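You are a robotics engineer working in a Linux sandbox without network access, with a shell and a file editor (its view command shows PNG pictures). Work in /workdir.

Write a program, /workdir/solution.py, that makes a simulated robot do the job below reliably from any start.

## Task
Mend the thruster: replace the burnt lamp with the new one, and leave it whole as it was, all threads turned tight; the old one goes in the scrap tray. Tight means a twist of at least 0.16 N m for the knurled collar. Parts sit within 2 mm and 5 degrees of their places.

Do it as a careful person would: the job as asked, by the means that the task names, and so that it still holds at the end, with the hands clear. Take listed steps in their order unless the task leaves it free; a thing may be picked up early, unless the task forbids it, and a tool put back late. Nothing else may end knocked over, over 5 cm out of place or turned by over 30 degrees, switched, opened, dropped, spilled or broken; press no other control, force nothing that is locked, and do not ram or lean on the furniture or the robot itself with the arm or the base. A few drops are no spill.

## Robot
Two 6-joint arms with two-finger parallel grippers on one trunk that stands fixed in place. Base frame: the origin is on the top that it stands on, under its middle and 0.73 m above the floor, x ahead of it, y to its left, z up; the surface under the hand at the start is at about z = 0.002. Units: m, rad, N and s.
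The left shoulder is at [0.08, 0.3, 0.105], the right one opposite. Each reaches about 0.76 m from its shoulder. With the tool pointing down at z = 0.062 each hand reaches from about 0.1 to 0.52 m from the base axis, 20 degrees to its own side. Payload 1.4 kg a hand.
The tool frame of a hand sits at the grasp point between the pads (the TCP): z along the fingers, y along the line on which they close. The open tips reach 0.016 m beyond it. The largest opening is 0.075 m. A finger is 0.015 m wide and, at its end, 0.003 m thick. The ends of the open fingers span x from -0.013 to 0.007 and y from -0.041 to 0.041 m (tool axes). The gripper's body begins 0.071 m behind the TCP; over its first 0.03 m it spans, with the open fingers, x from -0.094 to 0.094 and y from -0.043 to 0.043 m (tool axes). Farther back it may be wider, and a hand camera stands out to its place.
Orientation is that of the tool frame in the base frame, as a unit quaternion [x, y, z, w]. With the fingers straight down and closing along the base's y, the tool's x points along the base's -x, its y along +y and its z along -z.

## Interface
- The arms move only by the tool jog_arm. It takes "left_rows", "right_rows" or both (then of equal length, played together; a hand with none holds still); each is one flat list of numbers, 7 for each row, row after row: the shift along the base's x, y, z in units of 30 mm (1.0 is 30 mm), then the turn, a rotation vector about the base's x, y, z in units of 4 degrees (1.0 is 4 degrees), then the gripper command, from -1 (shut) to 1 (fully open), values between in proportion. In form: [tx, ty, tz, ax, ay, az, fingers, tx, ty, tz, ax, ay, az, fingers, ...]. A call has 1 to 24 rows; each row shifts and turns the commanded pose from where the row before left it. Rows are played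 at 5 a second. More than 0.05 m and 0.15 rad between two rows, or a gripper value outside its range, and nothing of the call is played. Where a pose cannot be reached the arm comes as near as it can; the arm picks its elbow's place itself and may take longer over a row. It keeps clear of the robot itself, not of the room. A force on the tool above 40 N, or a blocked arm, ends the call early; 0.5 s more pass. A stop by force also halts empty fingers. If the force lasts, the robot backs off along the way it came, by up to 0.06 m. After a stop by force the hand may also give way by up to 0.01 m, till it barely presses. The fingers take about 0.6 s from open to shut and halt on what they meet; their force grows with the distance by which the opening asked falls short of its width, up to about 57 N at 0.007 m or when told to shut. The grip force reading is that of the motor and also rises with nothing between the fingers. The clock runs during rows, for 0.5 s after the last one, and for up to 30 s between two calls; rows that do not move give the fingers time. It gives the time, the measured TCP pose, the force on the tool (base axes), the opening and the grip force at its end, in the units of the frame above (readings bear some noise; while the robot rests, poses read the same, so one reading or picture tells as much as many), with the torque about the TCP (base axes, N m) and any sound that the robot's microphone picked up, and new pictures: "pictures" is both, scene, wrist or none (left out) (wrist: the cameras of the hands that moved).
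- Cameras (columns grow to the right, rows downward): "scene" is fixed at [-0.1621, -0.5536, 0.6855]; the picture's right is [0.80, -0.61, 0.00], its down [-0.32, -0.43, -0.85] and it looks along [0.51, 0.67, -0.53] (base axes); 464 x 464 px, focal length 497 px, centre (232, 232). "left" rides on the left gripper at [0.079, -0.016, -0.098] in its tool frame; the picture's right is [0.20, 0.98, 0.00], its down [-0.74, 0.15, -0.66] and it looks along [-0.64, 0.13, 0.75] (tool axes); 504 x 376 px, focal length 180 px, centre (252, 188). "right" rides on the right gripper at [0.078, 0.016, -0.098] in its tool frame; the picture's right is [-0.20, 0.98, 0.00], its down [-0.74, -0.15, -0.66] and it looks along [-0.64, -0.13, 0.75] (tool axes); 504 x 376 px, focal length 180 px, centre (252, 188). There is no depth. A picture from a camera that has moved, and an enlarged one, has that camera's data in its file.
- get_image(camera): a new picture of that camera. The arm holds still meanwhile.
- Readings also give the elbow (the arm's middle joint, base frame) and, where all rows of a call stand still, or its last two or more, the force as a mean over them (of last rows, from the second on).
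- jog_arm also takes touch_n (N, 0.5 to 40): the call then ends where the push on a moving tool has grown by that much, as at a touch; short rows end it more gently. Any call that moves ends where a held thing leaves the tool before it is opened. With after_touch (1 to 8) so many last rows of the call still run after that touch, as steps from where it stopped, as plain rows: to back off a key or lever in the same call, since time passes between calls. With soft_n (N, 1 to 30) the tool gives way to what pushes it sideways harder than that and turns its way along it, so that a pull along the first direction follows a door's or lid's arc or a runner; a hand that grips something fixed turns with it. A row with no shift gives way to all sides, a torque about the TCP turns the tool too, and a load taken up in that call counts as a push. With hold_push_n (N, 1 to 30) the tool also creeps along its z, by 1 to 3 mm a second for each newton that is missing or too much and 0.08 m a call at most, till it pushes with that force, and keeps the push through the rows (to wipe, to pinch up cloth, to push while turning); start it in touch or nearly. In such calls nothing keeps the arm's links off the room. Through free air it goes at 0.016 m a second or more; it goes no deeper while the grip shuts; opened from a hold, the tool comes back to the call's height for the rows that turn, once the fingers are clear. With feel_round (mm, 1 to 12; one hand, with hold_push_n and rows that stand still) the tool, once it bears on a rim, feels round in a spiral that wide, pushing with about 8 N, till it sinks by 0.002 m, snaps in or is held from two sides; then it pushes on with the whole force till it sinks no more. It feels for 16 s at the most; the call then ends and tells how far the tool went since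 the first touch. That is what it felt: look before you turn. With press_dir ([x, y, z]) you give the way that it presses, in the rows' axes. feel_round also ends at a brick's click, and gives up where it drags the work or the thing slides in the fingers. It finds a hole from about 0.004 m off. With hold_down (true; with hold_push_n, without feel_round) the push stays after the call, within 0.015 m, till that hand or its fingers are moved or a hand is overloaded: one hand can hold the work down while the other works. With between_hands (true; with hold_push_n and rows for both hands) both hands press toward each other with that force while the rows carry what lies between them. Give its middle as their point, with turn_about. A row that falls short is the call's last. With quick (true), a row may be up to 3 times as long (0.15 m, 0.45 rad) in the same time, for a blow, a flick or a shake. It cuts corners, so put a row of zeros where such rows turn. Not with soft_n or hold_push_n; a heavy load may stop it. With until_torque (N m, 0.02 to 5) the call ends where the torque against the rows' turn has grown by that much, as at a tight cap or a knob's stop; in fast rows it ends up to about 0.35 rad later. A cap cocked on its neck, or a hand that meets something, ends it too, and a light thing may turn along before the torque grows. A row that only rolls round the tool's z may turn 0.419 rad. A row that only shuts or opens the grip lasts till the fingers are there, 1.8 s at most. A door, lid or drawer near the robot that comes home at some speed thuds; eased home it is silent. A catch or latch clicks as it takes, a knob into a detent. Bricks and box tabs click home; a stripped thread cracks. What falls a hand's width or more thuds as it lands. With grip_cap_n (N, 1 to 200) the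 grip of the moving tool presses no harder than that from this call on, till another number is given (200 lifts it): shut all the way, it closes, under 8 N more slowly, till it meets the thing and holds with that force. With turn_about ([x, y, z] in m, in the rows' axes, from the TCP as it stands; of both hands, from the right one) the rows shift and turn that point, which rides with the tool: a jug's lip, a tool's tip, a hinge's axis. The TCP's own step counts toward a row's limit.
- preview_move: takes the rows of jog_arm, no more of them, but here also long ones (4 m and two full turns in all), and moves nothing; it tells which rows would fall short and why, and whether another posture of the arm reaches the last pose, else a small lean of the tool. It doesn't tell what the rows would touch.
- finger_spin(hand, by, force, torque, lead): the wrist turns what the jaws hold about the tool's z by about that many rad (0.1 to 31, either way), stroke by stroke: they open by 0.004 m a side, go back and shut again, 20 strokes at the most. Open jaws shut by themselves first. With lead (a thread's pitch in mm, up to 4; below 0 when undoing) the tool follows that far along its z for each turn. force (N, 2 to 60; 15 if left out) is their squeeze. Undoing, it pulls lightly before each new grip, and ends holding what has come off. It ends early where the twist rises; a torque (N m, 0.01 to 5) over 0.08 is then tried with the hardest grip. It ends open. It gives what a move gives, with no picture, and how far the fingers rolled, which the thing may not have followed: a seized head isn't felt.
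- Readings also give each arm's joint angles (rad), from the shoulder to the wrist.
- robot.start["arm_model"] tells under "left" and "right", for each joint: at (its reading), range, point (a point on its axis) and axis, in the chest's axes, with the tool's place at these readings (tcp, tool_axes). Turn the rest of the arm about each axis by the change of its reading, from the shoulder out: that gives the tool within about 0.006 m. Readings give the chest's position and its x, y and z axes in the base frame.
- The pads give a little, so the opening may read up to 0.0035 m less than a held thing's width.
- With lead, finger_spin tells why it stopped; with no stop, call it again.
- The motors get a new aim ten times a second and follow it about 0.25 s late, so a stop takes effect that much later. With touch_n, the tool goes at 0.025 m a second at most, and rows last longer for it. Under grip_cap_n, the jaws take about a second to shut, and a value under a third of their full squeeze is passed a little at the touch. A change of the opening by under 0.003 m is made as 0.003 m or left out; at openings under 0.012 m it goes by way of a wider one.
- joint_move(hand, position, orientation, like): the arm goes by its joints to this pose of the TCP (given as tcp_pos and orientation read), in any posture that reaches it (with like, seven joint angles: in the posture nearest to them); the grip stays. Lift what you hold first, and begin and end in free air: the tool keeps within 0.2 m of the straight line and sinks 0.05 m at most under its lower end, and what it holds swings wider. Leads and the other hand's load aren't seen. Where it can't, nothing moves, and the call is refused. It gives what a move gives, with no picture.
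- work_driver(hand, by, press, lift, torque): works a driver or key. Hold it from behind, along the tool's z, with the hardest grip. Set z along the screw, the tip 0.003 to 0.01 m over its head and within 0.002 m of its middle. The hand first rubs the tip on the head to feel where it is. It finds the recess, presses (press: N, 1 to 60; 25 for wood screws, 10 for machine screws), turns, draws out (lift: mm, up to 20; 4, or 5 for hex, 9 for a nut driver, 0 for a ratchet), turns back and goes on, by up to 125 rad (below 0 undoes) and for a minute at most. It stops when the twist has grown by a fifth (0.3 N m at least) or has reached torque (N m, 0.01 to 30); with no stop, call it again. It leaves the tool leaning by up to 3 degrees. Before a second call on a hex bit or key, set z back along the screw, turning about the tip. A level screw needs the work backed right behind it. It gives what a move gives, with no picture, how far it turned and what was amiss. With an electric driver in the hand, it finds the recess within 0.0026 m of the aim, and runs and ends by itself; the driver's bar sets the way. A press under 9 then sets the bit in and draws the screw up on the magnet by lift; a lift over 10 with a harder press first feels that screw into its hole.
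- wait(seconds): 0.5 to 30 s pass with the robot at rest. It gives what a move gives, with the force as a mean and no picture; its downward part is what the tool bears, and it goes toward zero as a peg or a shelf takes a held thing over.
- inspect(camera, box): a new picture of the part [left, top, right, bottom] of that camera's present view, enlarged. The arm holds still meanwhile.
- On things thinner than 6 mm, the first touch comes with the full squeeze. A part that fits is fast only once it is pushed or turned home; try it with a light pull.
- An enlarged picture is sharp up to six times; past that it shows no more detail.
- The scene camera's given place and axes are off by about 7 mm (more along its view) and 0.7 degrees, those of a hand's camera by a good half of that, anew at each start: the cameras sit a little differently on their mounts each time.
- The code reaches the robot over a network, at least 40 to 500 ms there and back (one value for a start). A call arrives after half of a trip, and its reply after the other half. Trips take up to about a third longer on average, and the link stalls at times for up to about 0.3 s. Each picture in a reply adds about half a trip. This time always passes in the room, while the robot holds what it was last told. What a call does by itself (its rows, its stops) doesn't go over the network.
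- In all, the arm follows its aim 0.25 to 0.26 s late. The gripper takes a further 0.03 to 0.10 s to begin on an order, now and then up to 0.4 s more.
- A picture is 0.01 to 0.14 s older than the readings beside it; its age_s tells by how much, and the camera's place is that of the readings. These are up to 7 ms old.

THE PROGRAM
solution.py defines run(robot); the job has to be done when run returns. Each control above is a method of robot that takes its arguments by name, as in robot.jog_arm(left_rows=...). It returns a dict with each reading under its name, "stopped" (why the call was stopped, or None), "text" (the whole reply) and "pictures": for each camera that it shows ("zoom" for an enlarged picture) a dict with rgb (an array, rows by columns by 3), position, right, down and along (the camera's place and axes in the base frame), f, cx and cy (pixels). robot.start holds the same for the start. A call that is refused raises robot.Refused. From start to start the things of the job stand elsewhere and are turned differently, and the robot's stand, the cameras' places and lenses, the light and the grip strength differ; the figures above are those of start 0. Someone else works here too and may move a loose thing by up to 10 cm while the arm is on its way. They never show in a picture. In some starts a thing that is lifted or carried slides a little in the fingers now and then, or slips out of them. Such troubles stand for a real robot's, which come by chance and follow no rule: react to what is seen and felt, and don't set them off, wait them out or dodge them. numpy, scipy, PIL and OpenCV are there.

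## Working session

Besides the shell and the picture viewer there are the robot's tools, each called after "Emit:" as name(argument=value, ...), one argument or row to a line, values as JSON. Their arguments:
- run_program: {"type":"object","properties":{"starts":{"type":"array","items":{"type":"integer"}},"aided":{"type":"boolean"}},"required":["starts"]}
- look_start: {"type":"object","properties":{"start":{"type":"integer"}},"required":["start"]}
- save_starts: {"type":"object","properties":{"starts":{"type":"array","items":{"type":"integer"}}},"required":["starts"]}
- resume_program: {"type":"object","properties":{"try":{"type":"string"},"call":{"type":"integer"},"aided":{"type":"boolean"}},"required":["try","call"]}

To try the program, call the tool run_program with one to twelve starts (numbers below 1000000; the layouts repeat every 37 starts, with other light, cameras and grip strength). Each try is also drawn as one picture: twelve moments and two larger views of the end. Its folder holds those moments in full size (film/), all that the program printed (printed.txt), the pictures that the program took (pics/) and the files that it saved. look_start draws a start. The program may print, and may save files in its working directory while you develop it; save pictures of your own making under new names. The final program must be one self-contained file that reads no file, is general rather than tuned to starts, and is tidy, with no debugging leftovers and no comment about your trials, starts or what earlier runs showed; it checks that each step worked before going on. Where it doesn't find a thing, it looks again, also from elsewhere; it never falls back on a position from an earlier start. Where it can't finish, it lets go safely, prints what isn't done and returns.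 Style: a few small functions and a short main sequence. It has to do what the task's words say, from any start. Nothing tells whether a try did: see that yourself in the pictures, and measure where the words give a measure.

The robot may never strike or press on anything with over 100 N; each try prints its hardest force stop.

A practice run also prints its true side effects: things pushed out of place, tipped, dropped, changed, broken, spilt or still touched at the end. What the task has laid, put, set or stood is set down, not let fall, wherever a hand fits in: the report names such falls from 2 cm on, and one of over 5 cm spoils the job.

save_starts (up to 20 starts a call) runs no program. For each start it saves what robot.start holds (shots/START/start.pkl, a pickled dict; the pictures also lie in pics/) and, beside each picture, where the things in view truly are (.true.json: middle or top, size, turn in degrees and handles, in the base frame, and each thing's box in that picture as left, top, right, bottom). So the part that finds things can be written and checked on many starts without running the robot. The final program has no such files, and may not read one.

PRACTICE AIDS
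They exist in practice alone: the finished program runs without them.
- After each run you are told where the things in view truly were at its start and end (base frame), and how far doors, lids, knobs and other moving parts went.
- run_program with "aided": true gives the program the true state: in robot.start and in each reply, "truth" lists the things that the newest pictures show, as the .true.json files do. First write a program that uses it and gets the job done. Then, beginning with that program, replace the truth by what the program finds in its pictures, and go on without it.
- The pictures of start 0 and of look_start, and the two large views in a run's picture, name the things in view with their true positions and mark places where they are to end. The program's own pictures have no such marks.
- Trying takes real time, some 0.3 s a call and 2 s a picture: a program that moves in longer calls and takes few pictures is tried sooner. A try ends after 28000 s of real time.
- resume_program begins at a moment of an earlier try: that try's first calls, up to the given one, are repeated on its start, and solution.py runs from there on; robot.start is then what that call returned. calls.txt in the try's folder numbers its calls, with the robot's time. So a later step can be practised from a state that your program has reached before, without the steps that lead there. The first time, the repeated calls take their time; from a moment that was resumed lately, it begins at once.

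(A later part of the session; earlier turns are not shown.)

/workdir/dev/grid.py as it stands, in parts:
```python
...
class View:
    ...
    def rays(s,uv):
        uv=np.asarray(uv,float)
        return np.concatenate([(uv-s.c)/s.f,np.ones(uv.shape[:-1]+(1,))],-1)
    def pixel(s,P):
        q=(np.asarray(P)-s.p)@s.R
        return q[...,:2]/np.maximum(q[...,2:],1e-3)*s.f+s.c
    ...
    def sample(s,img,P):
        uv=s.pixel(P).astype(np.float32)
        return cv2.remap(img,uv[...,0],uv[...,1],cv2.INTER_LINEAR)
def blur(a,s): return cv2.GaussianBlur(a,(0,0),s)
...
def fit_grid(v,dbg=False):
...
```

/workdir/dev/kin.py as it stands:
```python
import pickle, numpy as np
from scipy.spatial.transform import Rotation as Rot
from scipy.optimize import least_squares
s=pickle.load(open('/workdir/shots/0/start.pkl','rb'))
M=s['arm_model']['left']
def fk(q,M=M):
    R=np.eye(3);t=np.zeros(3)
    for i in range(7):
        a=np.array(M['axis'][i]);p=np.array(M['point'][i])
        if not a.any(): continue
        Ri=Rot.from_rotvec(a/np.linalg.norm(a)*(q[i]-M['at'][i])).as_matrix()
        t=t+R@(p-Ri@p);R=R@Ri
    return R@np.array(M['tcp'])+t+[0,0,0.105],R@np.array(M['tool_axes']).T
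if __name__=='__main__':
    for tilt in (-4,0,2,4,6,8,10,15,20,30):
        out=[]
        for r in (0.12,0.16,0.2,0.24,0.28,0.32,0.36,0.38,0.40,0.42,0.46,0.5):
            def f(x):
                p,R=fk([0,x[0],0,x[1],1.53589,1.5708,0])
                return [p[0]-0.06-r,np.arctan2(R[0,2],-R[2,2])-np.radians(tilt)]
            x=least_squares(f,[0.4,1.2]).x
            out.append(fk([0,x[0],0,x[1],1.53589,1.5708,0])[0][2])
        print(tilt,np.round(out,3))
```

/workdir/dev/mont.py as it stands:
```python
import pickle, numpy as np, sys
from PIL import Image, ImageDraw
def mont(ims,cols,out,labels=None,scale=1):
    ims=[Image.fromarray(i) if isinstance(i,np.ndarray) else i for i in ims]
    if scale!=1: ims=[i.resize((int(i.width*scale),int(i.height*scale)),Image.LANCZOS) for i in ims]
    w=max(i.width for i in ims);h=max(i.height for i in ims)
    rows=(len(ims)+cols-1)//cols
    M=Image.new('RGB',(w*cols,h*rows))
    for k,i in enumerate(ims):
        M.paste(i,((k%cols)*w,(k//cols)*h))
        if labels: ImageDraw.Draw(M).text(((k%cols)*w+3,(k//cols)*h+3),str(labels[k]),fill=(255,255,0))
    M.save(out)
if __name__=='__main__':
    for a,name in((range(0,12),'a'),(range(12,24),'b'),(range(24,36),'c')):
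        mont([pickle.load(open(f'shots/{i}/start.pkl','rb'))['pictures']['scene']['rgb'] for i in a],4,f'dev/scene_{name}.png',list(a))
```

Emit:
run_program(
  starts=[0],
)

```text
start 0: the program ran to its end; ended at 91 s after 81 calls; force stops 0; side effects: none; picture: runs/006_start0/film.png
truly, at the start (base frame, m): thruster body middle [0.353, 0.081, 0.058], turned -97.0 degrees; lamp middle [0.339, -0.018, 0.012], turned 142.0 degrees; thruster dome middle [0.353, 0.081, 0.132], turned -97.0 degrees; knurled collar middle [0.353, 0.081, 0.114], turned -97.0 degrees; scrap top [0.3, 0.283, 0.006], turned -90.0 degrees; landing leg middle [0.441, -0.263, 0.044], turned 180.0 degrees; landing leg middle [0.441, -0.219, 0.044], turned -180.0 degrees; white fuel tank middle [0.34, -0.262, 0.024], turned -90.0 degrees; orange fuel tank middle [0.34, -0.202, 0.024], turned -90.0 degrees; scrap tray middle [0.3, 0.283, 0.013], turned -90.0 degrees; landing leg middle [0.441, -0.175, 0.044], turned -180.0 degrees; moon base middle [0.37, -0.412, 0.037], turned -90.0 degrees; orange fuel tank middle [0.27, -0.262, 0.024], turned -90.0 degrees; landing leg middle [0.441, -0.131, 0.044], turned -180.0 degrees; leaflet middle [0.64, 0.198, 0.133], turned -89.0 degrees; leaflet middle [0.644, -0.442, 0.133], turned -90.0 degrees
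truly, at the end (base frame, m): thruster body middle [0.353, 0.081, 0.058], turned -97.0 degrees; lamp middle [0.339, -0.018, 0.012], turned 142.0 degrees; thruster dome middle [0.353, 0.081, 0.132], turned -97.0 degrees; knurled collar middle [0.353, 0.081, 0.114], turned -97.0 degrees; scrap top [0.3, 0.283, 0.006], turned -90.0 degrees; landing leg middle [0.441, -0.263, 0.044], turned 180.0 degrees; landing leg middle [0.441, -0.219, 0.044], turned -180.0 degrees; white fuel tank middle [0.34, -0.262, 0.024], turned -90.0 degrees; scrap tray middle [0.3, 0.283, 0.013], turned -90.0 degrees; orange fuel tank middle [0.34, -0.202, 0.024], turned -90.0 degrees; landing leg middle [0.441, -0.175, 0.044], turned -180.0 degrees; moon base middle [0.37, -0.412, 0.037], turned -90.0 degrees; orange fuel tank middle [0.27, -0.262, 0.024], turned -90.0 degrees; landing leg middle [0.441, -0.131, 0.044], turned -180.0 degrees; leaflet middle [0.64, 0.198, 0.133], turned -89.0 degrees; leaflet middle [0.644, -0.442, 0.133], turned -90.0 degrees
] lag[-0.8  0.4  0.3] rot[-0.2  0.2 -0.2] F[0.1, -0.2, -0.9] T[-0.03, 0.01, 0.01] w0.0751 ff0.1 
rot2 1     t54.5 p[0.2993 0.2801 0.2003] lag[-0.7  0.1  0.3] rot[-0.3  0.2 -0.1] F[-0.1, -0.2, 1.2] T[0.0, 0.01, -0.03] w0.0751 ff0.0 
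rot2 1     t55.6 p[0.2994 0.2806 0.2002] lag[-0.6  0.6  0.2] rot[-0.   0.2 -0.1] F[-2.4, -0.2, -1.8] T[0.0, 0.0, 0.0] w0.0751 ff0.0 
rot2 -1    t56.7 p[0.2994 0.2803 0.2002] lag[-0.6  0.3  0.2] rot[-0.   0.2  0.1] F[-0.4, 0.2, -0.5] T[-0.01, 0.01, -0.03] w0.0751 ff0.1 
rot2 -1    t57.7 p[0.2996 0.2806 0.2002] lag[-0.4  0.6  0.2] rot[0.1 0.2 0.5] F[-0.6, 0.0, 0.1] T[0.01, -0.02, 0.03] w0.0751 ff0.1 
rot2 -1    t58.8 p[0.2996 0.2805 0.2001] lag[-0.4  0.5  0.1] rot[0.2 0.2 0.4] F[-0.5, 0.5, -0.2] T[0.02, 0.02, 0.03] w0.0751 ff0.1 
low        t60.9 p[0.3775 0.2522 0.1205] lag[-2.5  2.2  0.5] rot[0.4 0.1 0.5] F[-1.5, 0.0, -0.5] T[-0.04, -0.01, 0.03] w0.0751 ff0.0 
spin0      t62.0 p[0.3771 0.2515 0.1203] lag[-2.9  1.5  0.3] rot[0.4 0.1 0.4] F[-0.3, -0.5, 0.0] T[-0.04, 0.02, -0.02] w0.0751 ff0.0 
spin-30    t64.6 p[0.3805 0.2503 0.1186] lag[ 0.5  0.3 -1.4] rot[0.2 0.3 0.3] F[1.2, 0.0, 1.0] T[0.01, 0.01, 0.01] w0.0751 ff0.0 
spin-60    t67.3 p[0.3808 0.2504 0.1194] lag[ 0.8  0.4 -0.6] rot[0.1 0.2 0.6] F[1.1, -0.4, 0.0] T[0.02, 0.0, 0.01] w0.0751 ff0.1 
spin-30    t70.0 p[0.3785 0.2498 0.121 ] lag[-1.5 -0.2  1. ] rot[-0.1 -0.3 -0.3] F[0.3, 0.1, 0.3] T[0.03, 0.0, -0.05] w0.0751 ff0.1 
spin0      t72.7 p[0.3789 0.2493 0.121 ] lag[-1.1 -0.7  1. ] rot[-0.  -0.1 -0.4] F[1.3, -0.2, 1.1] T[-0.01, 0.03, 0.0] w0.0751 ff0.1 
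spin30     t75.5 p[0.3794 0.2494 0.1182] lag[-0.6 -0.6 -1.8] rot[-0.   0.2 -0.1] F[0.2, 0.4, 0.1] T[-0.01, 0.0, -0.05] w0.0751 ff0.0 
spin60     t78.1 p[0.3803 0.2497 0.119 ] lag[ 0.3 -0.3 -1. ] rot[ 0.   0.5 -0.4] F[0.1, -0.9, 0.2] T[-0.01, 0.0, -0.01] w0.0751 ff0.0 
spin30     t80.8 p[0.3786 0.2507 0.1213] lag[-1.4  0.7  1.3] rot[ 0.  -0.1  0.4] F[-0.1, -0.6, -0.3] T[0.02, 0.02, 0.01] w0.0751 ff0.1 
spin0      t83.4 p[0.3787 0.2507 0.1212] lag[-1.3  0.7  1.2] rot[-0.  -0.2  0.5] F[0.0, 0.3, 0.0] T[-0.03, 0.0, 0.04] w0.0751 ff0.1 
grip       t85.6 p[0.3787 0.2509 0.1212] lag[-1.3  0.9  1.2] rot[-0.  -0.1  0.4] F[-0.6, 1.1, -0.1] T[-0.03, 0.0, 0.06] w0.0529 ff0.1 
grip       t87.8 p[0.3787 0.2509 0.1212] lag[-1.3  0.9  1.2] rot[-0.  -0.1  0.3] F[0.0, -0.1, -0.3] T[-0.02, 0.04, 0.01] w0.0259 ff0.0 
grip       t90.1 p[0.3787 0.251  0.1211] lag[-1.3  1.   1.1] rot[-0.  -0.1  0.3] F[0.5, 0.5, 0.0] T[0.02, 0.0, 0.03] w0.0 ff43.8
```

```bash
cd /workdir; cut -c1-90 runs/006_start0/printed.txt | head -52; cat > dev/t1.py <<'E'
import sys; sys.path.insert(0,'dev')
from lib0 import *
from mont import *
L=pickle.load(open('runs/006_start0/log.pkl','rb'))
for e in L:
    if e['tag'] in('tipL','tipR','shut'): continue
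    v=View(e['pic']); R0,p0=v.R.copy(),v.p.copy()
    coh,maj,n,flat=fit_grid(v)
    sh=((np.array([3,2])-maj.argmax(1)+2)%5-2)*0.01
    v.p[:2]+=sh
    Rt=Rot.from_quat(e['r']['left_orientation']).as_matrix(); pt=np.array(e['r']['left_tcp_pos'])
    dR=v.R@R0.T
    tcp=v.p+dR@(pt-p0)
    print(e['tag'],np.round(np.degrees(Rot.from_matrix(dR).as_rotvec()),2),np.round((v.p-p0)*1e3,1),np.round((tcp-pt)*1e3,1),coh.round(2),n,Rt.T@(p0-pt),e['pic']['f'])
mont([e['pic']['rgb'] for e in L if e['tag'] in ('tipL','tipR','shut','z2','spin0','g-0.3')],3,'dev/m.png',None,1.2)
E
python3 dev/t1.py
```

```text
back       t1.6 p[0.3387 0.2968 0.1459] lag[ 0.8 -0.1 -0.5] rot[0.2 0.1 0.2] F[0.9, -0.3, 
up         t3.2 p[0.3007 0.2811 0.1983] lag[ 0.7  1.1 -1.7] rot[-0.2  0.1  0.1] F[0.4, 0.2
dict_keys(['stopped', 'text', '5.97 times; it has an f, cx and cy of its own', 'pictures']
ax0 1      t7.2 p[0.3009 0.2811 0.1988] lag[-0.1  1.1 -1.2] rot[-0.1 -0.1  0.1] F[-1.1, 0.
ax0 1      t8.3 p[0.3013 0.281  0.1989] lag[-0.7  1.  -1.1] rot[-0.1 -0.1  0.1] F[-0.8, 0.
ax0 1      t9.3 p[0.302  0.2811 0.1996] lag[-1.   1.1 -0.4] rot[-0.1 -0.1  0.2] F[-0.8, 0.
ax0 1      t10.5 p[0.3033 0.2809 0.2   ] lag[-0.7  0.9  0. ] rot[-0.2 -0.1  0.2] F[0.3, -0
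ax0 1      t11.6 p[0.3033 0.2806 0.2001] lag[-1.7  0.6  0.1] rot[-0.1 -0.1  0.2] F[-0.3, -
ax0 -1     t12.7 p[0.3033 0.2805 0.2001] lag[-0.7  0.5  0.1] rot[-0.1 -0.1  0.2] F[-0.8, 0
ax0 -1     t13.8 p[0.3032 0.2804 0.2001] lag[0.2 0.4 0.1] rot[-0.2 -0.1  0.1] F[-0.3, -0.4
ax0 -1     t14.9 p[0.3029 0.2804 0.2   ] lag[0.9 0.4 0. ] rot[-0.2 -0.1  0.1] F[0.2, -1.2,
ax0 -1     t16.0 p[0.3021 0.2804 0.1998] lag[ 1.1  0.4 -0.2] rot[-0.2 -0.2  0.1] F[0.2, 0.
ax0 -1     t17.1 p[0.3012 0.2808 0.1998] lag[ 1.2  0.8 -0.2] rot[-0.2 -0.2  0.1] F[0.5, -0
ax1 1      t18.2 p[0.301  0.2814 0.1996] lag[ 1.   0.4 -0.4] rot[-0.2 -0.2  0.3] F[1.1, -0
ax1 1      t19.3 p[0.3011 0.2819 0.1996] lag[ 1.1 -0.1 -0.4] rot[-0.1 -0.2  0.4] F[0.6, -0
ax1 1      t20.4 p[0.3011 0.2826 0.1998] lag[ 1.1 -0.4 -0.2] rot[-0.1 -0.2  0.2] F[0.3, 0.
ax1 1      t21.5 p[0.3012 0.2835 0.1996] lag[ 1.2 -0.5 -0.4] rot[-0.1 -0.2  0.4] F[0.1, 0.
ax1 1      t22.6 p[0.3004 0.285  0.1997] lag[ 0.4 -0.  -0.3] rot[-0.1 -0.1  0.5] F[-0.8, -
ax1 -1     t23.6 p[0.3004 0.2846 0.1997] lag[ 0.4  0.6 -0.3] rot[-0.1  0.1  0.4] F[0.5, 0.
ax1 -1     t24.7 p[0.3005 0.2841 0.1997] lag[ 0.5  1.1 -0.3] rot[0.  0.1 0.3] F[0.2, 0.0, 
ax1 -1     t25.8 p[0.3003 0.2826 0.1997] lag[ 0.3  0.6 -0.3] rot[-0.1  0.1  0.1] F[-0.8, 0
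ax1 -1     t26.9 p[0.3003 0.2827 0.1997] lag[ 0.3  1.7 -0.3] rot[-0.1  0.1  0.1] F[-0.3, 0
ax1 -1     t28.1 p[0.3002 0.2807 0.1996] lag[ 0.2  0.7 -0.4] rot[-0.1  0.1  0. ] F[0.4, 0.
ax2 1      t29.2 p[0.3    0.2806 0.1997] lag[ 0.   0.6 -1.3] rot[-0.2  0.2  0.1] F[-0.1, 0
ax2 1      t30.3 p[0.2999 0.2804 0.2008] lag[-0.1  0.4 -1.2] rot[-0.2  0.1  0. ] F[-0.2, -
ax2 1      t31.4 p[0.2998 0.2802 0.2022] lag[-0.2  0.2 -0.8] rot[-0.2 -0.1  0. ] F[-0.4, 0
ax2 1      t32.5 p[0.2995 0.2805 0.2036] lag[-0.5  0.5 -0.4] rot[-0.2 -0.1  0. ] F[0.3, -0
ax2 1      t33.6 p[0.2993 0.2805 0.2041] lag[-0.7  0.5 -0.9] rot[-0.2 -0.1  0. ] F[0.1, 0.
ax2 -1     t34.8 p[0.2993 0.2805 0.2041] lag[-0.7  0.5  0.1] rot[-0.2 -0.1  0. ] F[-0.2, -
ax2 -1     t35.9 p[0.2994 0.2805 0.204 ] lag[-0.6  0.5  1. ] rot[-0.2 -0.1  0. ] F[-0.1, 0
ax2 -1     t37.0 p[0.2997 0.2805 0.2034] lag[-0.3  0.5  1.4] rot[-0.2 -0.1  0. ] F[0.3, -0
ax2 -1     t38.0 p[0.2994 0.2803 0.2022] lag[-0.6  0.3  1.2] rot[-0.2  0.1  0. ] F[0.0, 0.
ax2 -1     t39.2 p[0.2992 0.2803 0.2003] lag[-0.8  0.3  0.3] rot[-0.2  0.2  0. ] F[0.4, 0.
rot0 1     t40.3 p[0.2992 0.28   0.2003] lag[-0.8  0.   0.3] rot[-0.3  0.  -0.2] F[0.9, 0.
rot0 1     t41.4 p[0.2993 0.2806 0.2002] lag[-0.7  0.6  0.2] rot[-0.5  0.1 -0.2] F[0.0, 0.
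rot0 1     t42.5 p[0.2992 0.28   0.2   ] lag[-0.8  0.   0. ] rot[-0.4  0.2 -0.1] F[0.1, -0
rot0 -1    t43.5 p[0.3003 0.2794 0.1999] lag[ 0.3 -0.6 -0.1] rot[-0.   0.  -0.2] F[0.3, -0
rot0 -1    t44.6 p[0.3003 0.2797 0.1998] lag[ 0.3 -0.3 -0.2] rot[ 0.1  0.  -0. ] F[1.4, -0
rot0 -1    t45.8 p[0.2998 0.2804 0.1997] lag[-0.2  0.4 -0.3] rot[0.2 0.2 0.2] F[0.6, 1.1, 
rot1 1     t46.9 p[0.299  0.2802 0.1991] lag[-1.   0.2 -0.9] rot[0.2 0.2 0.2] F[-0.5, 0.8,
rot1 1     t48.0 p[0.2993 0.2802 0.1996] lag[-0.7  0.2 -0.4] rot[-0.1 -0.1  0.2] F[-1.6, -
rot1 1     t49.0 p[0.2991 0.2803 0.1992] lag[-0.9  0.3 -0.8] rot[-0.1 -0.2  0.2] F[-0.5, -
rot1 -1    t50.1 p[0.2994 0.2801 0.2003] lag[-0.6  0.1  0.3] rot[-0.  -0.2  0.1] F[1.0, 0.
rot1 -1    t51.3 p[0.2993 0.2799 0.2002] lag[-0.7 -0.1  0.2] rot[-0.   0.1  0. ] F[0.3, 0.
rot1 -1    t52.4 p[0.2993 0.2799 0.2   ] lag[-0.7 -0.1  0. ] rot[-0.1  0.1  0. ] F[0.3, 0.
rot2 1     t53.5 p[0.2992 0.2804 0.2003] lag[-0.8  0.4  0.3] rot[-0.2  0.2 -0.2] F[0.1, -0
rot2 1     t54.5 p[0.2993 0.2801 0.2003] lag[-0.7  0.1  0.3] rot[-0.3  0.2 -0.1] F[-0.1, -
rot2 1     t55.6 p[0.2994 0.2806 0.2002] lag[-0.6  0.6  0.2] rot[-0.   0.2 -0.1] F[-2.4, -
rot2 -1    t56.7 p[0.2994 0.2803 0.2002] lag[-0.6  0.3  0.2] rot[-0.   0.2  0.1] F[-0.4, 0
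rot2 -1    t57.7 p[0.2996 0.2806 0.2002] lag[-0.4  0.6  0.2] rot[0.1 0.2 0.5] F[-0.6, 0.0,
rot2 -1    t58.8 p[0.2996 0.2805 0.2001] lag[-0.4  0.5  0.1] rot[0.2 0.2 0.4] F[-0.5, 0.5,
low        t60.9 p[0.3775 0.2522 0.1205] lag[-2.5  2.2  0.5] rot[0.4 0.1 0.5] F[-1.5, 0.0,
full [-1.11 -4.4  -1.98] [-1.   4.  -4.7] [ 4.6 -1.   3.2] [0.97 0.97] 627 [ 0.078  -0.0169 -0.0975] 180.3
z2 [-1.09 -4.46 -1.96] [-1.3  3.8 -4.8] [ 4.3 -1.1  3.2] [0.99 0.98] 611 [ 0.078  -0.0169 -0.0975] 360.7
spin0 [-1.96 -4.2  -1.63] [-2.7  3.6 -8.6] [ 4.3 -2.  -2.7] [1.   0.98] 475 [ 0.0776 -0.0163 -0.0977] 360.7
spin-30 [-2.24 -4.08 -1.57] [-0.8 -0.5 -9.6] [ 4.9 -6.2 -2.9] [1.   0.98] 493 [ 0.0774 -0.0164 -0.0973] 360.7
spin-60 [-2.46 -3.85 -1.57] [-0.6 -5.5 -8.6] [  3.9 -10.9  -2.6] [1. 1.] 486 [ 0.0782 -0.0155 -0.0976] 360.7
spin-30 [-2.2  -4.09 -1.88] [-0.8 -1.9 -9.4] [ 4.6 -7.9 -2.7] [1.   0.99] 505 [ 0.0776 -0.0163 -0.0974] 360.7
spin0 [-1.97 -4.17 -1.87] [-2.6  2.5 -8.6] [ 4.3 -3.4 -2.5] [0.99 0.98] 482 [ 0.0778 -0.0164 -0.0976] 360.7
spin30 [-1.6  -4.25 -1.86] [-6.4  4.9 -6. ] [ 2.  -0.1 -1.9] [0.99 0.99] 436 [ 0.0782 -0.0171 -0.0975] 360.7
spin60 [-1.3  -4.23 -1.83] [-10.1   5.1  -2. ] [-0.7  1.6 -0.6] [1.   0.99] 419 [ 0.079  -0.0167 -0.0975] 360.7
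spin30 [-1.54 -4.3  -1.56] [-6.1  5.8 -5.7] [ 2.2  1.3 -1.5] [0.99 0.99] 435 [ 0.078  -0.0171 -0.0972] 360.7
spin0 [-1.92 -4.21 -1.56] [-2.3  3.5 -8.5] [ 4.7 -1.9 -2.4] [0.99 0.98] 479 [ 0.078  -0.0165 -0.0975] 360.7
g0.4 [-1.91 -4.18 -1.57] [-2.2  3.5 -8.4] [ 4.7 -2.  -2.4] [0.99 0.98] 487 [ 0.0782 -0.0165 -0.0974] 360.7
g-0.3 [-1.91 -4.29 -1.59] [-2.6  3.7 -8.8] [ 4.5 -1.8 -2.6] [1.   0.98] 500 [ 0.078  -0.0167 -0.0974] 360.7
g-1 [-1.91 -4.25 -1.63] [-2.5  3.7 -8.6] [ 4.5 -1.8 -2.5] [0.99 0.98] 520 [ 0.078  -0.0169 -0.0975] 360.7
```

View /workdir/dev/m.png

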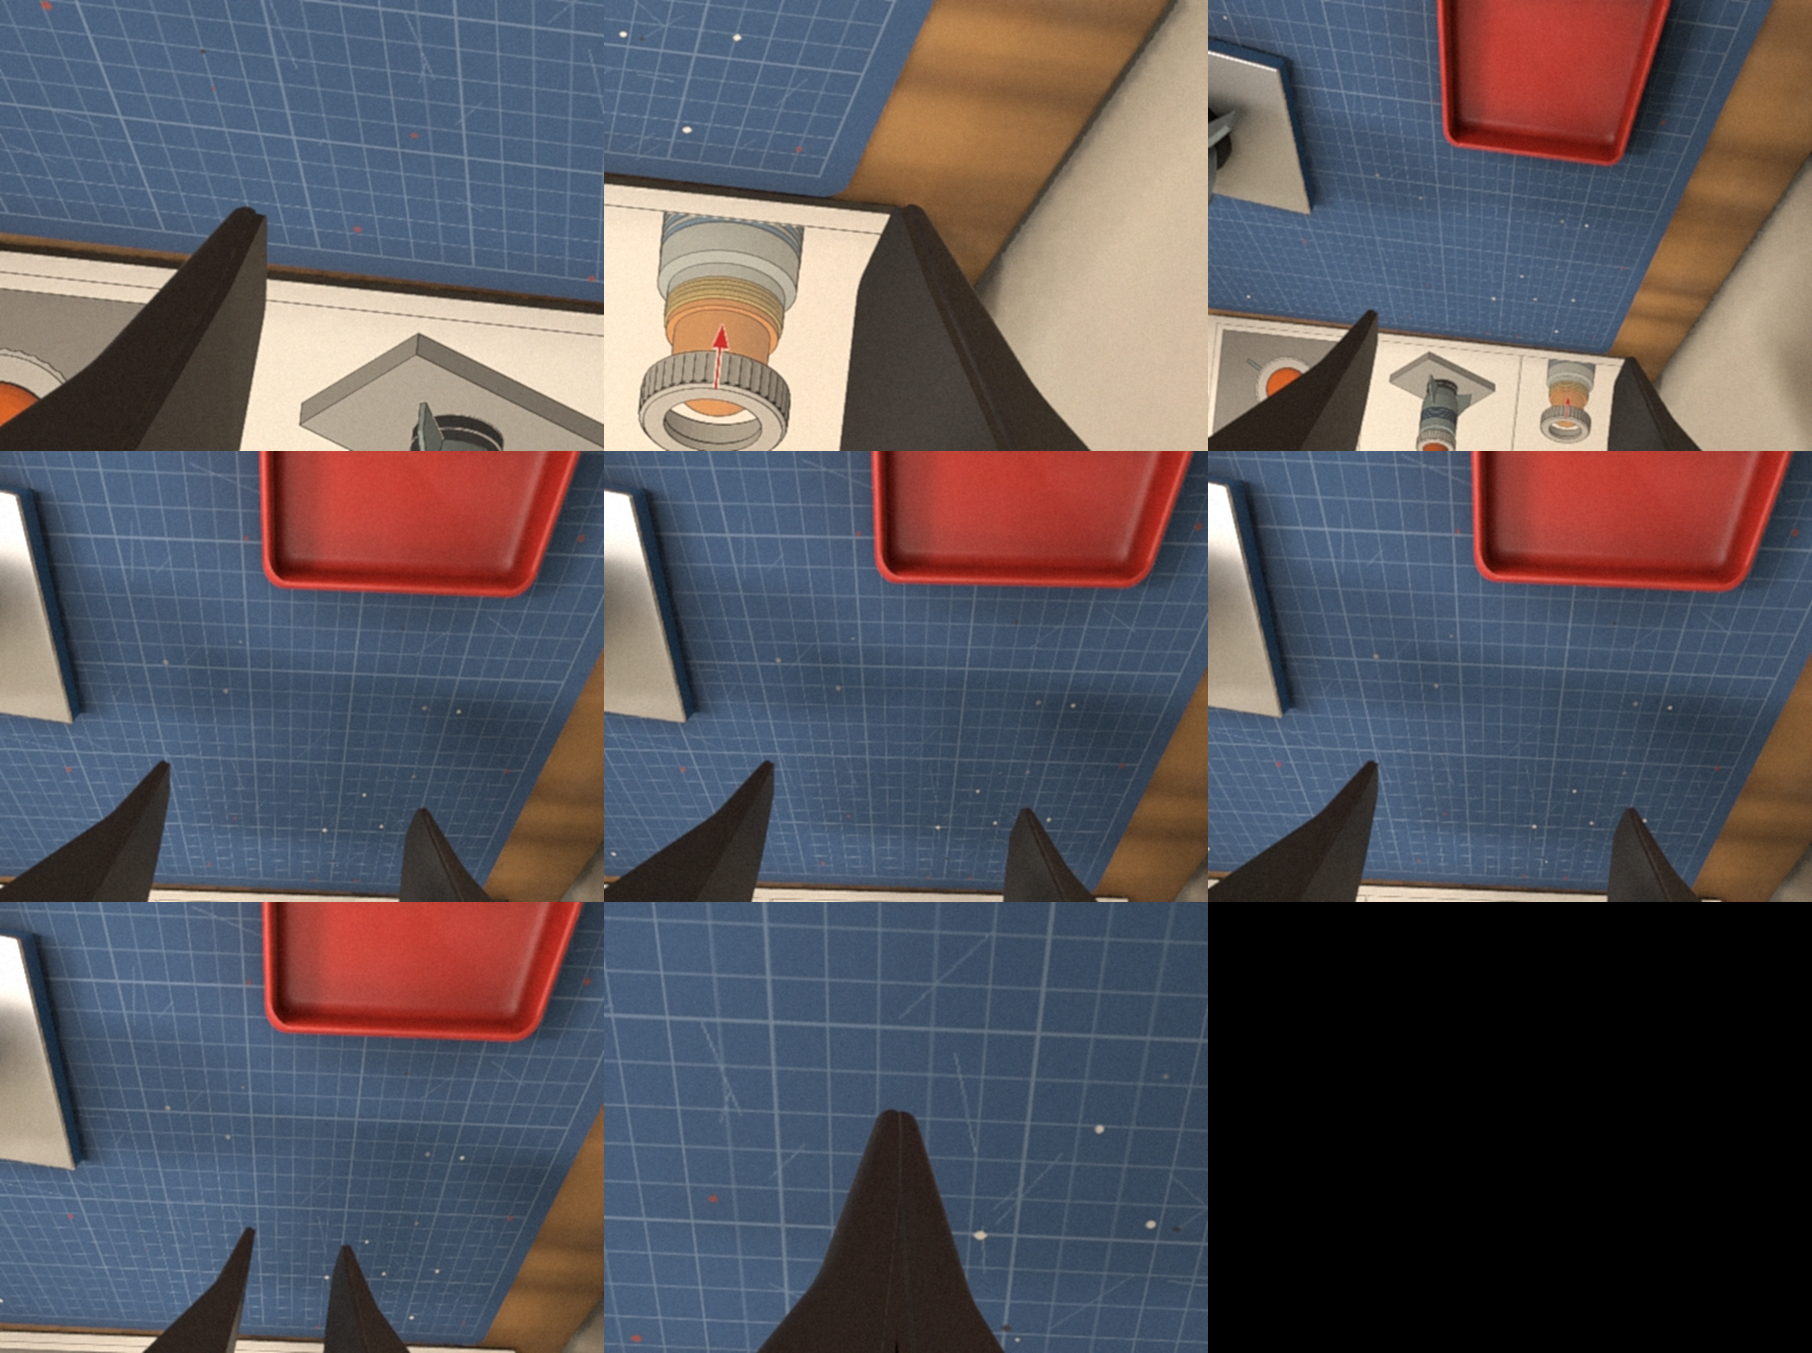

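```bash
cd /workdir; cat > dev/t2.py <<'E'
import sys; sys.path.insert(0,'dev')
from lib0 import *
from mont import *
from kin import fk
CAM_P=np.array([0.0786,-0.0164,-0.0975])
al=np.array([-0.6432,0.1337,0.754]);ri=np.array([0.203,0.979,-0.0007])
CAM_R=Rot.from_matrix(np.array([ri,np.cross(al,ri),al]).T).as_matrix()
print(Rot.from_matrix(CAM_R).as_quat(), CAM_R)
def tips(v,w,dark=False):
    v.p,v.R=CAM_P,CAM_R
    r,g,b=np.moveaxis(blur(v.rgb.astype(np.float32),0.7),-1,0)
    m=((b-r)/(b+r+1)<0.17)&(r<95)
    out=[]
    for s in(-1,1):
        u=v.pixel([0.005,s*(w/2+0.001),0.016]); k=v.f/180
        yy,xx=np.mgrid[:m.shape[0],:m.shape[1]]
        win=(abs(xx-u[0])<14*k)&(abs(yy-u[1]-5*k)<20*k)
        n,lab,st,_=cv2.connectedComponentsWithStats((m&win).astype(np.uint8))
        c=lab==1+st[1:,4].argmax()
        ys,xs=np.nonzero(c); top=ys<=ys.min()+k
        out.append([xs[top].mean(),ys.min()-0.5])
    return np.array(out)
def solve(v,t,w):
    d=v.rays(t)@CAM_R.T
    # d1*a-d0*b=(0,w,0)
    ab,res,*_=np.linalg.lstsq(np.c_[d[1],-d[0]],np.array([0,w,0]),rcond=None)
    return (d[1]*ab[0]+d[0]*ab[1])/2,np.sqrt(res)
if __name__=='__main__':
    L=pickle.load(open('runs/006_start0/log.pkl','rb'))
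    for e in L:
        p,R=fk(e['r']['left_joint angles'])
        print(e['tag'],np.round((p-e['r']['left_tcp_pos'])*1e3,1),np.round(np.degrees((Rot.from_matrix(R)*Rot.from_quat(e['r']['left_orientation']).inv()).as_rotvec()),2),end=' ')
        if e['tag'] in('spin0','g0.4','g-0.3'):
            v=View(e['pic']);w=e['r']['left_width'];t=tips(v,w)
            for dl in (0.002,0.003): print(w,(solve(v,t,w+dl)[0]+CAM_P)*1e3,end=' ')
        print()
    A=[]
    for i in range(37):
        s=pickle.load(open(f'/workdir/shots/{i}/start.pkl','rb'))
        v=View(s['pictures']['left']);t=tips(v,0.075);q,res=solve(v,t,0.0775)
        A.append(np.r_[q+CAM_P,res]*1e3)
    A=np.array(A);print(A.round(1));print(np.median(A,0),A.mean(0))
E
python3 dev/t2.py
```

```text
[-0.2722 -0.2212  0.5913  0.7262] [[ 0.203  -0.7384 -0.6431]
 [ 0.9792  0.1526  0.1338]
 [-0.0006 -0.6569  0.754 ]]
full [-0.2 -0.2  0. ] [0.04 0.01 0.02] 
tipL [-0.2 -0.2  0. ] [0.04 0.01 0.02] 
tipR [-0.2 -0.2  0. ] [0.04 0.01 0.02] 
z2 [-0.2 -0.2  0. ] [0.04 0.01 0.02] 
spin0 [ 0.2 -0.1 -0.1] [-0.03  0.05 -0.05] 0.0751 [12.3619 -3.6421 11.5378] 0.0751 [11.5028 -3.4766 12.952 ] 
spin-30 [ 0.1  0.1 -0.1] [ 0.03 -0.03  0.09] 
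spin-60 [-0.1  0.2 -0.3] [-0.04  0.1  -0.  ] 
spin-30 [ 0.2  0.6 -0.2] [0.06 0.   0.08] 
spin0 [ 0.3  0.3 -0.1] [0.01 0.02 0.12] 0.0751 [12.8151 -3.6377 10.1662] 0.0751 [11.9619 -3.4722 11.5626] 
spin30 [-0.   0.1  0.1] [ 0.07 -0.04  0.05] 
spin60 [-0.3 -0.1 -0.1] [ 0.03 -0.04 -0.08] 
spin30 [-0.3 -0.  -0.2] [ 0.1   0.06 -0.02] 
spin0 [-0.4 -0.3 -0.2] [ 0.02  0.13 -0.16] 0.0751 [12.3736 -3.6044 11.5637] 0.0751 [11.5146 -3.4384 12.9783] 
g0.4 [-0.3  0.2 -0.2] [ 0.01  0.02 -0.05] 0.0529 [13.0572 -3.5507  9.7157] 0.0529 [11.8634 -3.3167 11.6686] 
g-0.3 [-0.3  0.3 -0.2] [0.01 0.02 0.01] 0.0259 [17.8283 -5.1553  7.8844] 0.0259 [15.6501 -4.7523 11.6616] 
g-1 [-0.3  0.2 -0.1] [0.01 0.02 0.01] 
shut [-0.3  0.2 -0.1] [0.01 0.02 0.01] 
[[21.1 -2.3  3.9  7.9]
 [16.6 -2.5 12.1  3.4]
 [13.6  4.2 25.   0.4]
 [ 9.3  4.2 23.7  8.8]
 [19.3  1.   5.5  9. ]
 [ 9.2 -2.1  9.8  1.2]
 [19.3 -1.8  7.1  7.8]
 [18.5  0.6  3.1 14. ]
 [ 7.6 -2.8 15.3  1.6]
 [18.3 -1.5  4.5 12.1]
 [ 6.5 -0.5 12.3  0. ]
 [15.8 -1.2 10.  10.8]
 [18.  -1.4  8.7  8.3]
 [ 7.  -0.8 25.  10. ]
 [16.3 -0.9 12.4  7.5]
 [19.  -2.   0.2 15.2]
 [19.9  0.6  5.   9.7]
 [-1.3 -4.2 28.6  3.5]
 [ 7.7 -3.1 16.4  0.1]
 [11.5 -3.5 26.   0.3]
 [13.4 -1.5 13.  11.4]
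 [15.7 -1.6 10.6 10.1]
 [18.  -0.7  3.4 14. ]
 [13.8  1.  17.2  7.2]
 [ 7.5 -4.9 14.1  1. ]
 [11.1  0.3 20.1  8.4]
 [18.5 -4.2  3.3 12.1]
 [14.8  1.  11.7 11.4]
 [15.3 -0.2  9.1 12.7]
 [20.1  0.3  4.5  9.7]
 [-2.5 -3.  34.2  8.3]
 [16.9 -3.2  6.1 12.1]
 [20.6 -3.4  2.5  9.8]
 [ 3.2 -6.5 23.9  2.5]
 [ 9.8  1.5 15.4  1. ]
 [10.7  2.1 18.7 11.2]
 [18.5  2.9  9.4  4.5]]
[15.3157 -1.4039 11.6987  8.4155] [13.4718 -1.0828 12.7516  7.5399]
```

```bash
cd /workdir; cat > dev/t3.py <<'E'
from t2 import *
L=pickle.load(open('runs/006_start0/log.pkl','rb'))
ims=[]
for e,s in ((L[0],-1),(L[1],-1),(L[0],1),(L[2],1)):
    v=View(e['pic']); v.R=CAM_R; v.p=CAM_P-np.array([6.5,-3.5,-3.5])*1e-3
    X,Z=np.meshgrid(np.arange(-0.05,0.02,0.000125),np.arange(-0.06,0.025,0.000125))
    im=v.sample(v.rgb,np.dstack([X,np.full_like(X,s*0.0375),Z]))
    im=np.clip((im/255.)**0.6*255,0,255).astype(np.uint8).copy()
    for x in np.arange(-0.05,0.02,0.01): cv2.line(im,(int(round((x+0.05)*8000)),0),(int(round((x+0.05)*8000)),700),(255,255,0) if abs(x)<1e-6 else (0,255,0),1)
    for z in np.arange(-0.06,0.025,0.01): cv2.line(im,(0,int(round((z+0.06)*8000))),(700,int(round((z+0.06)*8000))),(255,255,0) if abs(z)<1e-6 else (0,255,0),1)
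    ims.append(im)
mont(ims,4,'dev/m.png',None,0.8)
E
python3 dev/t3.py >/dev/null
```

```text
(no output)
```

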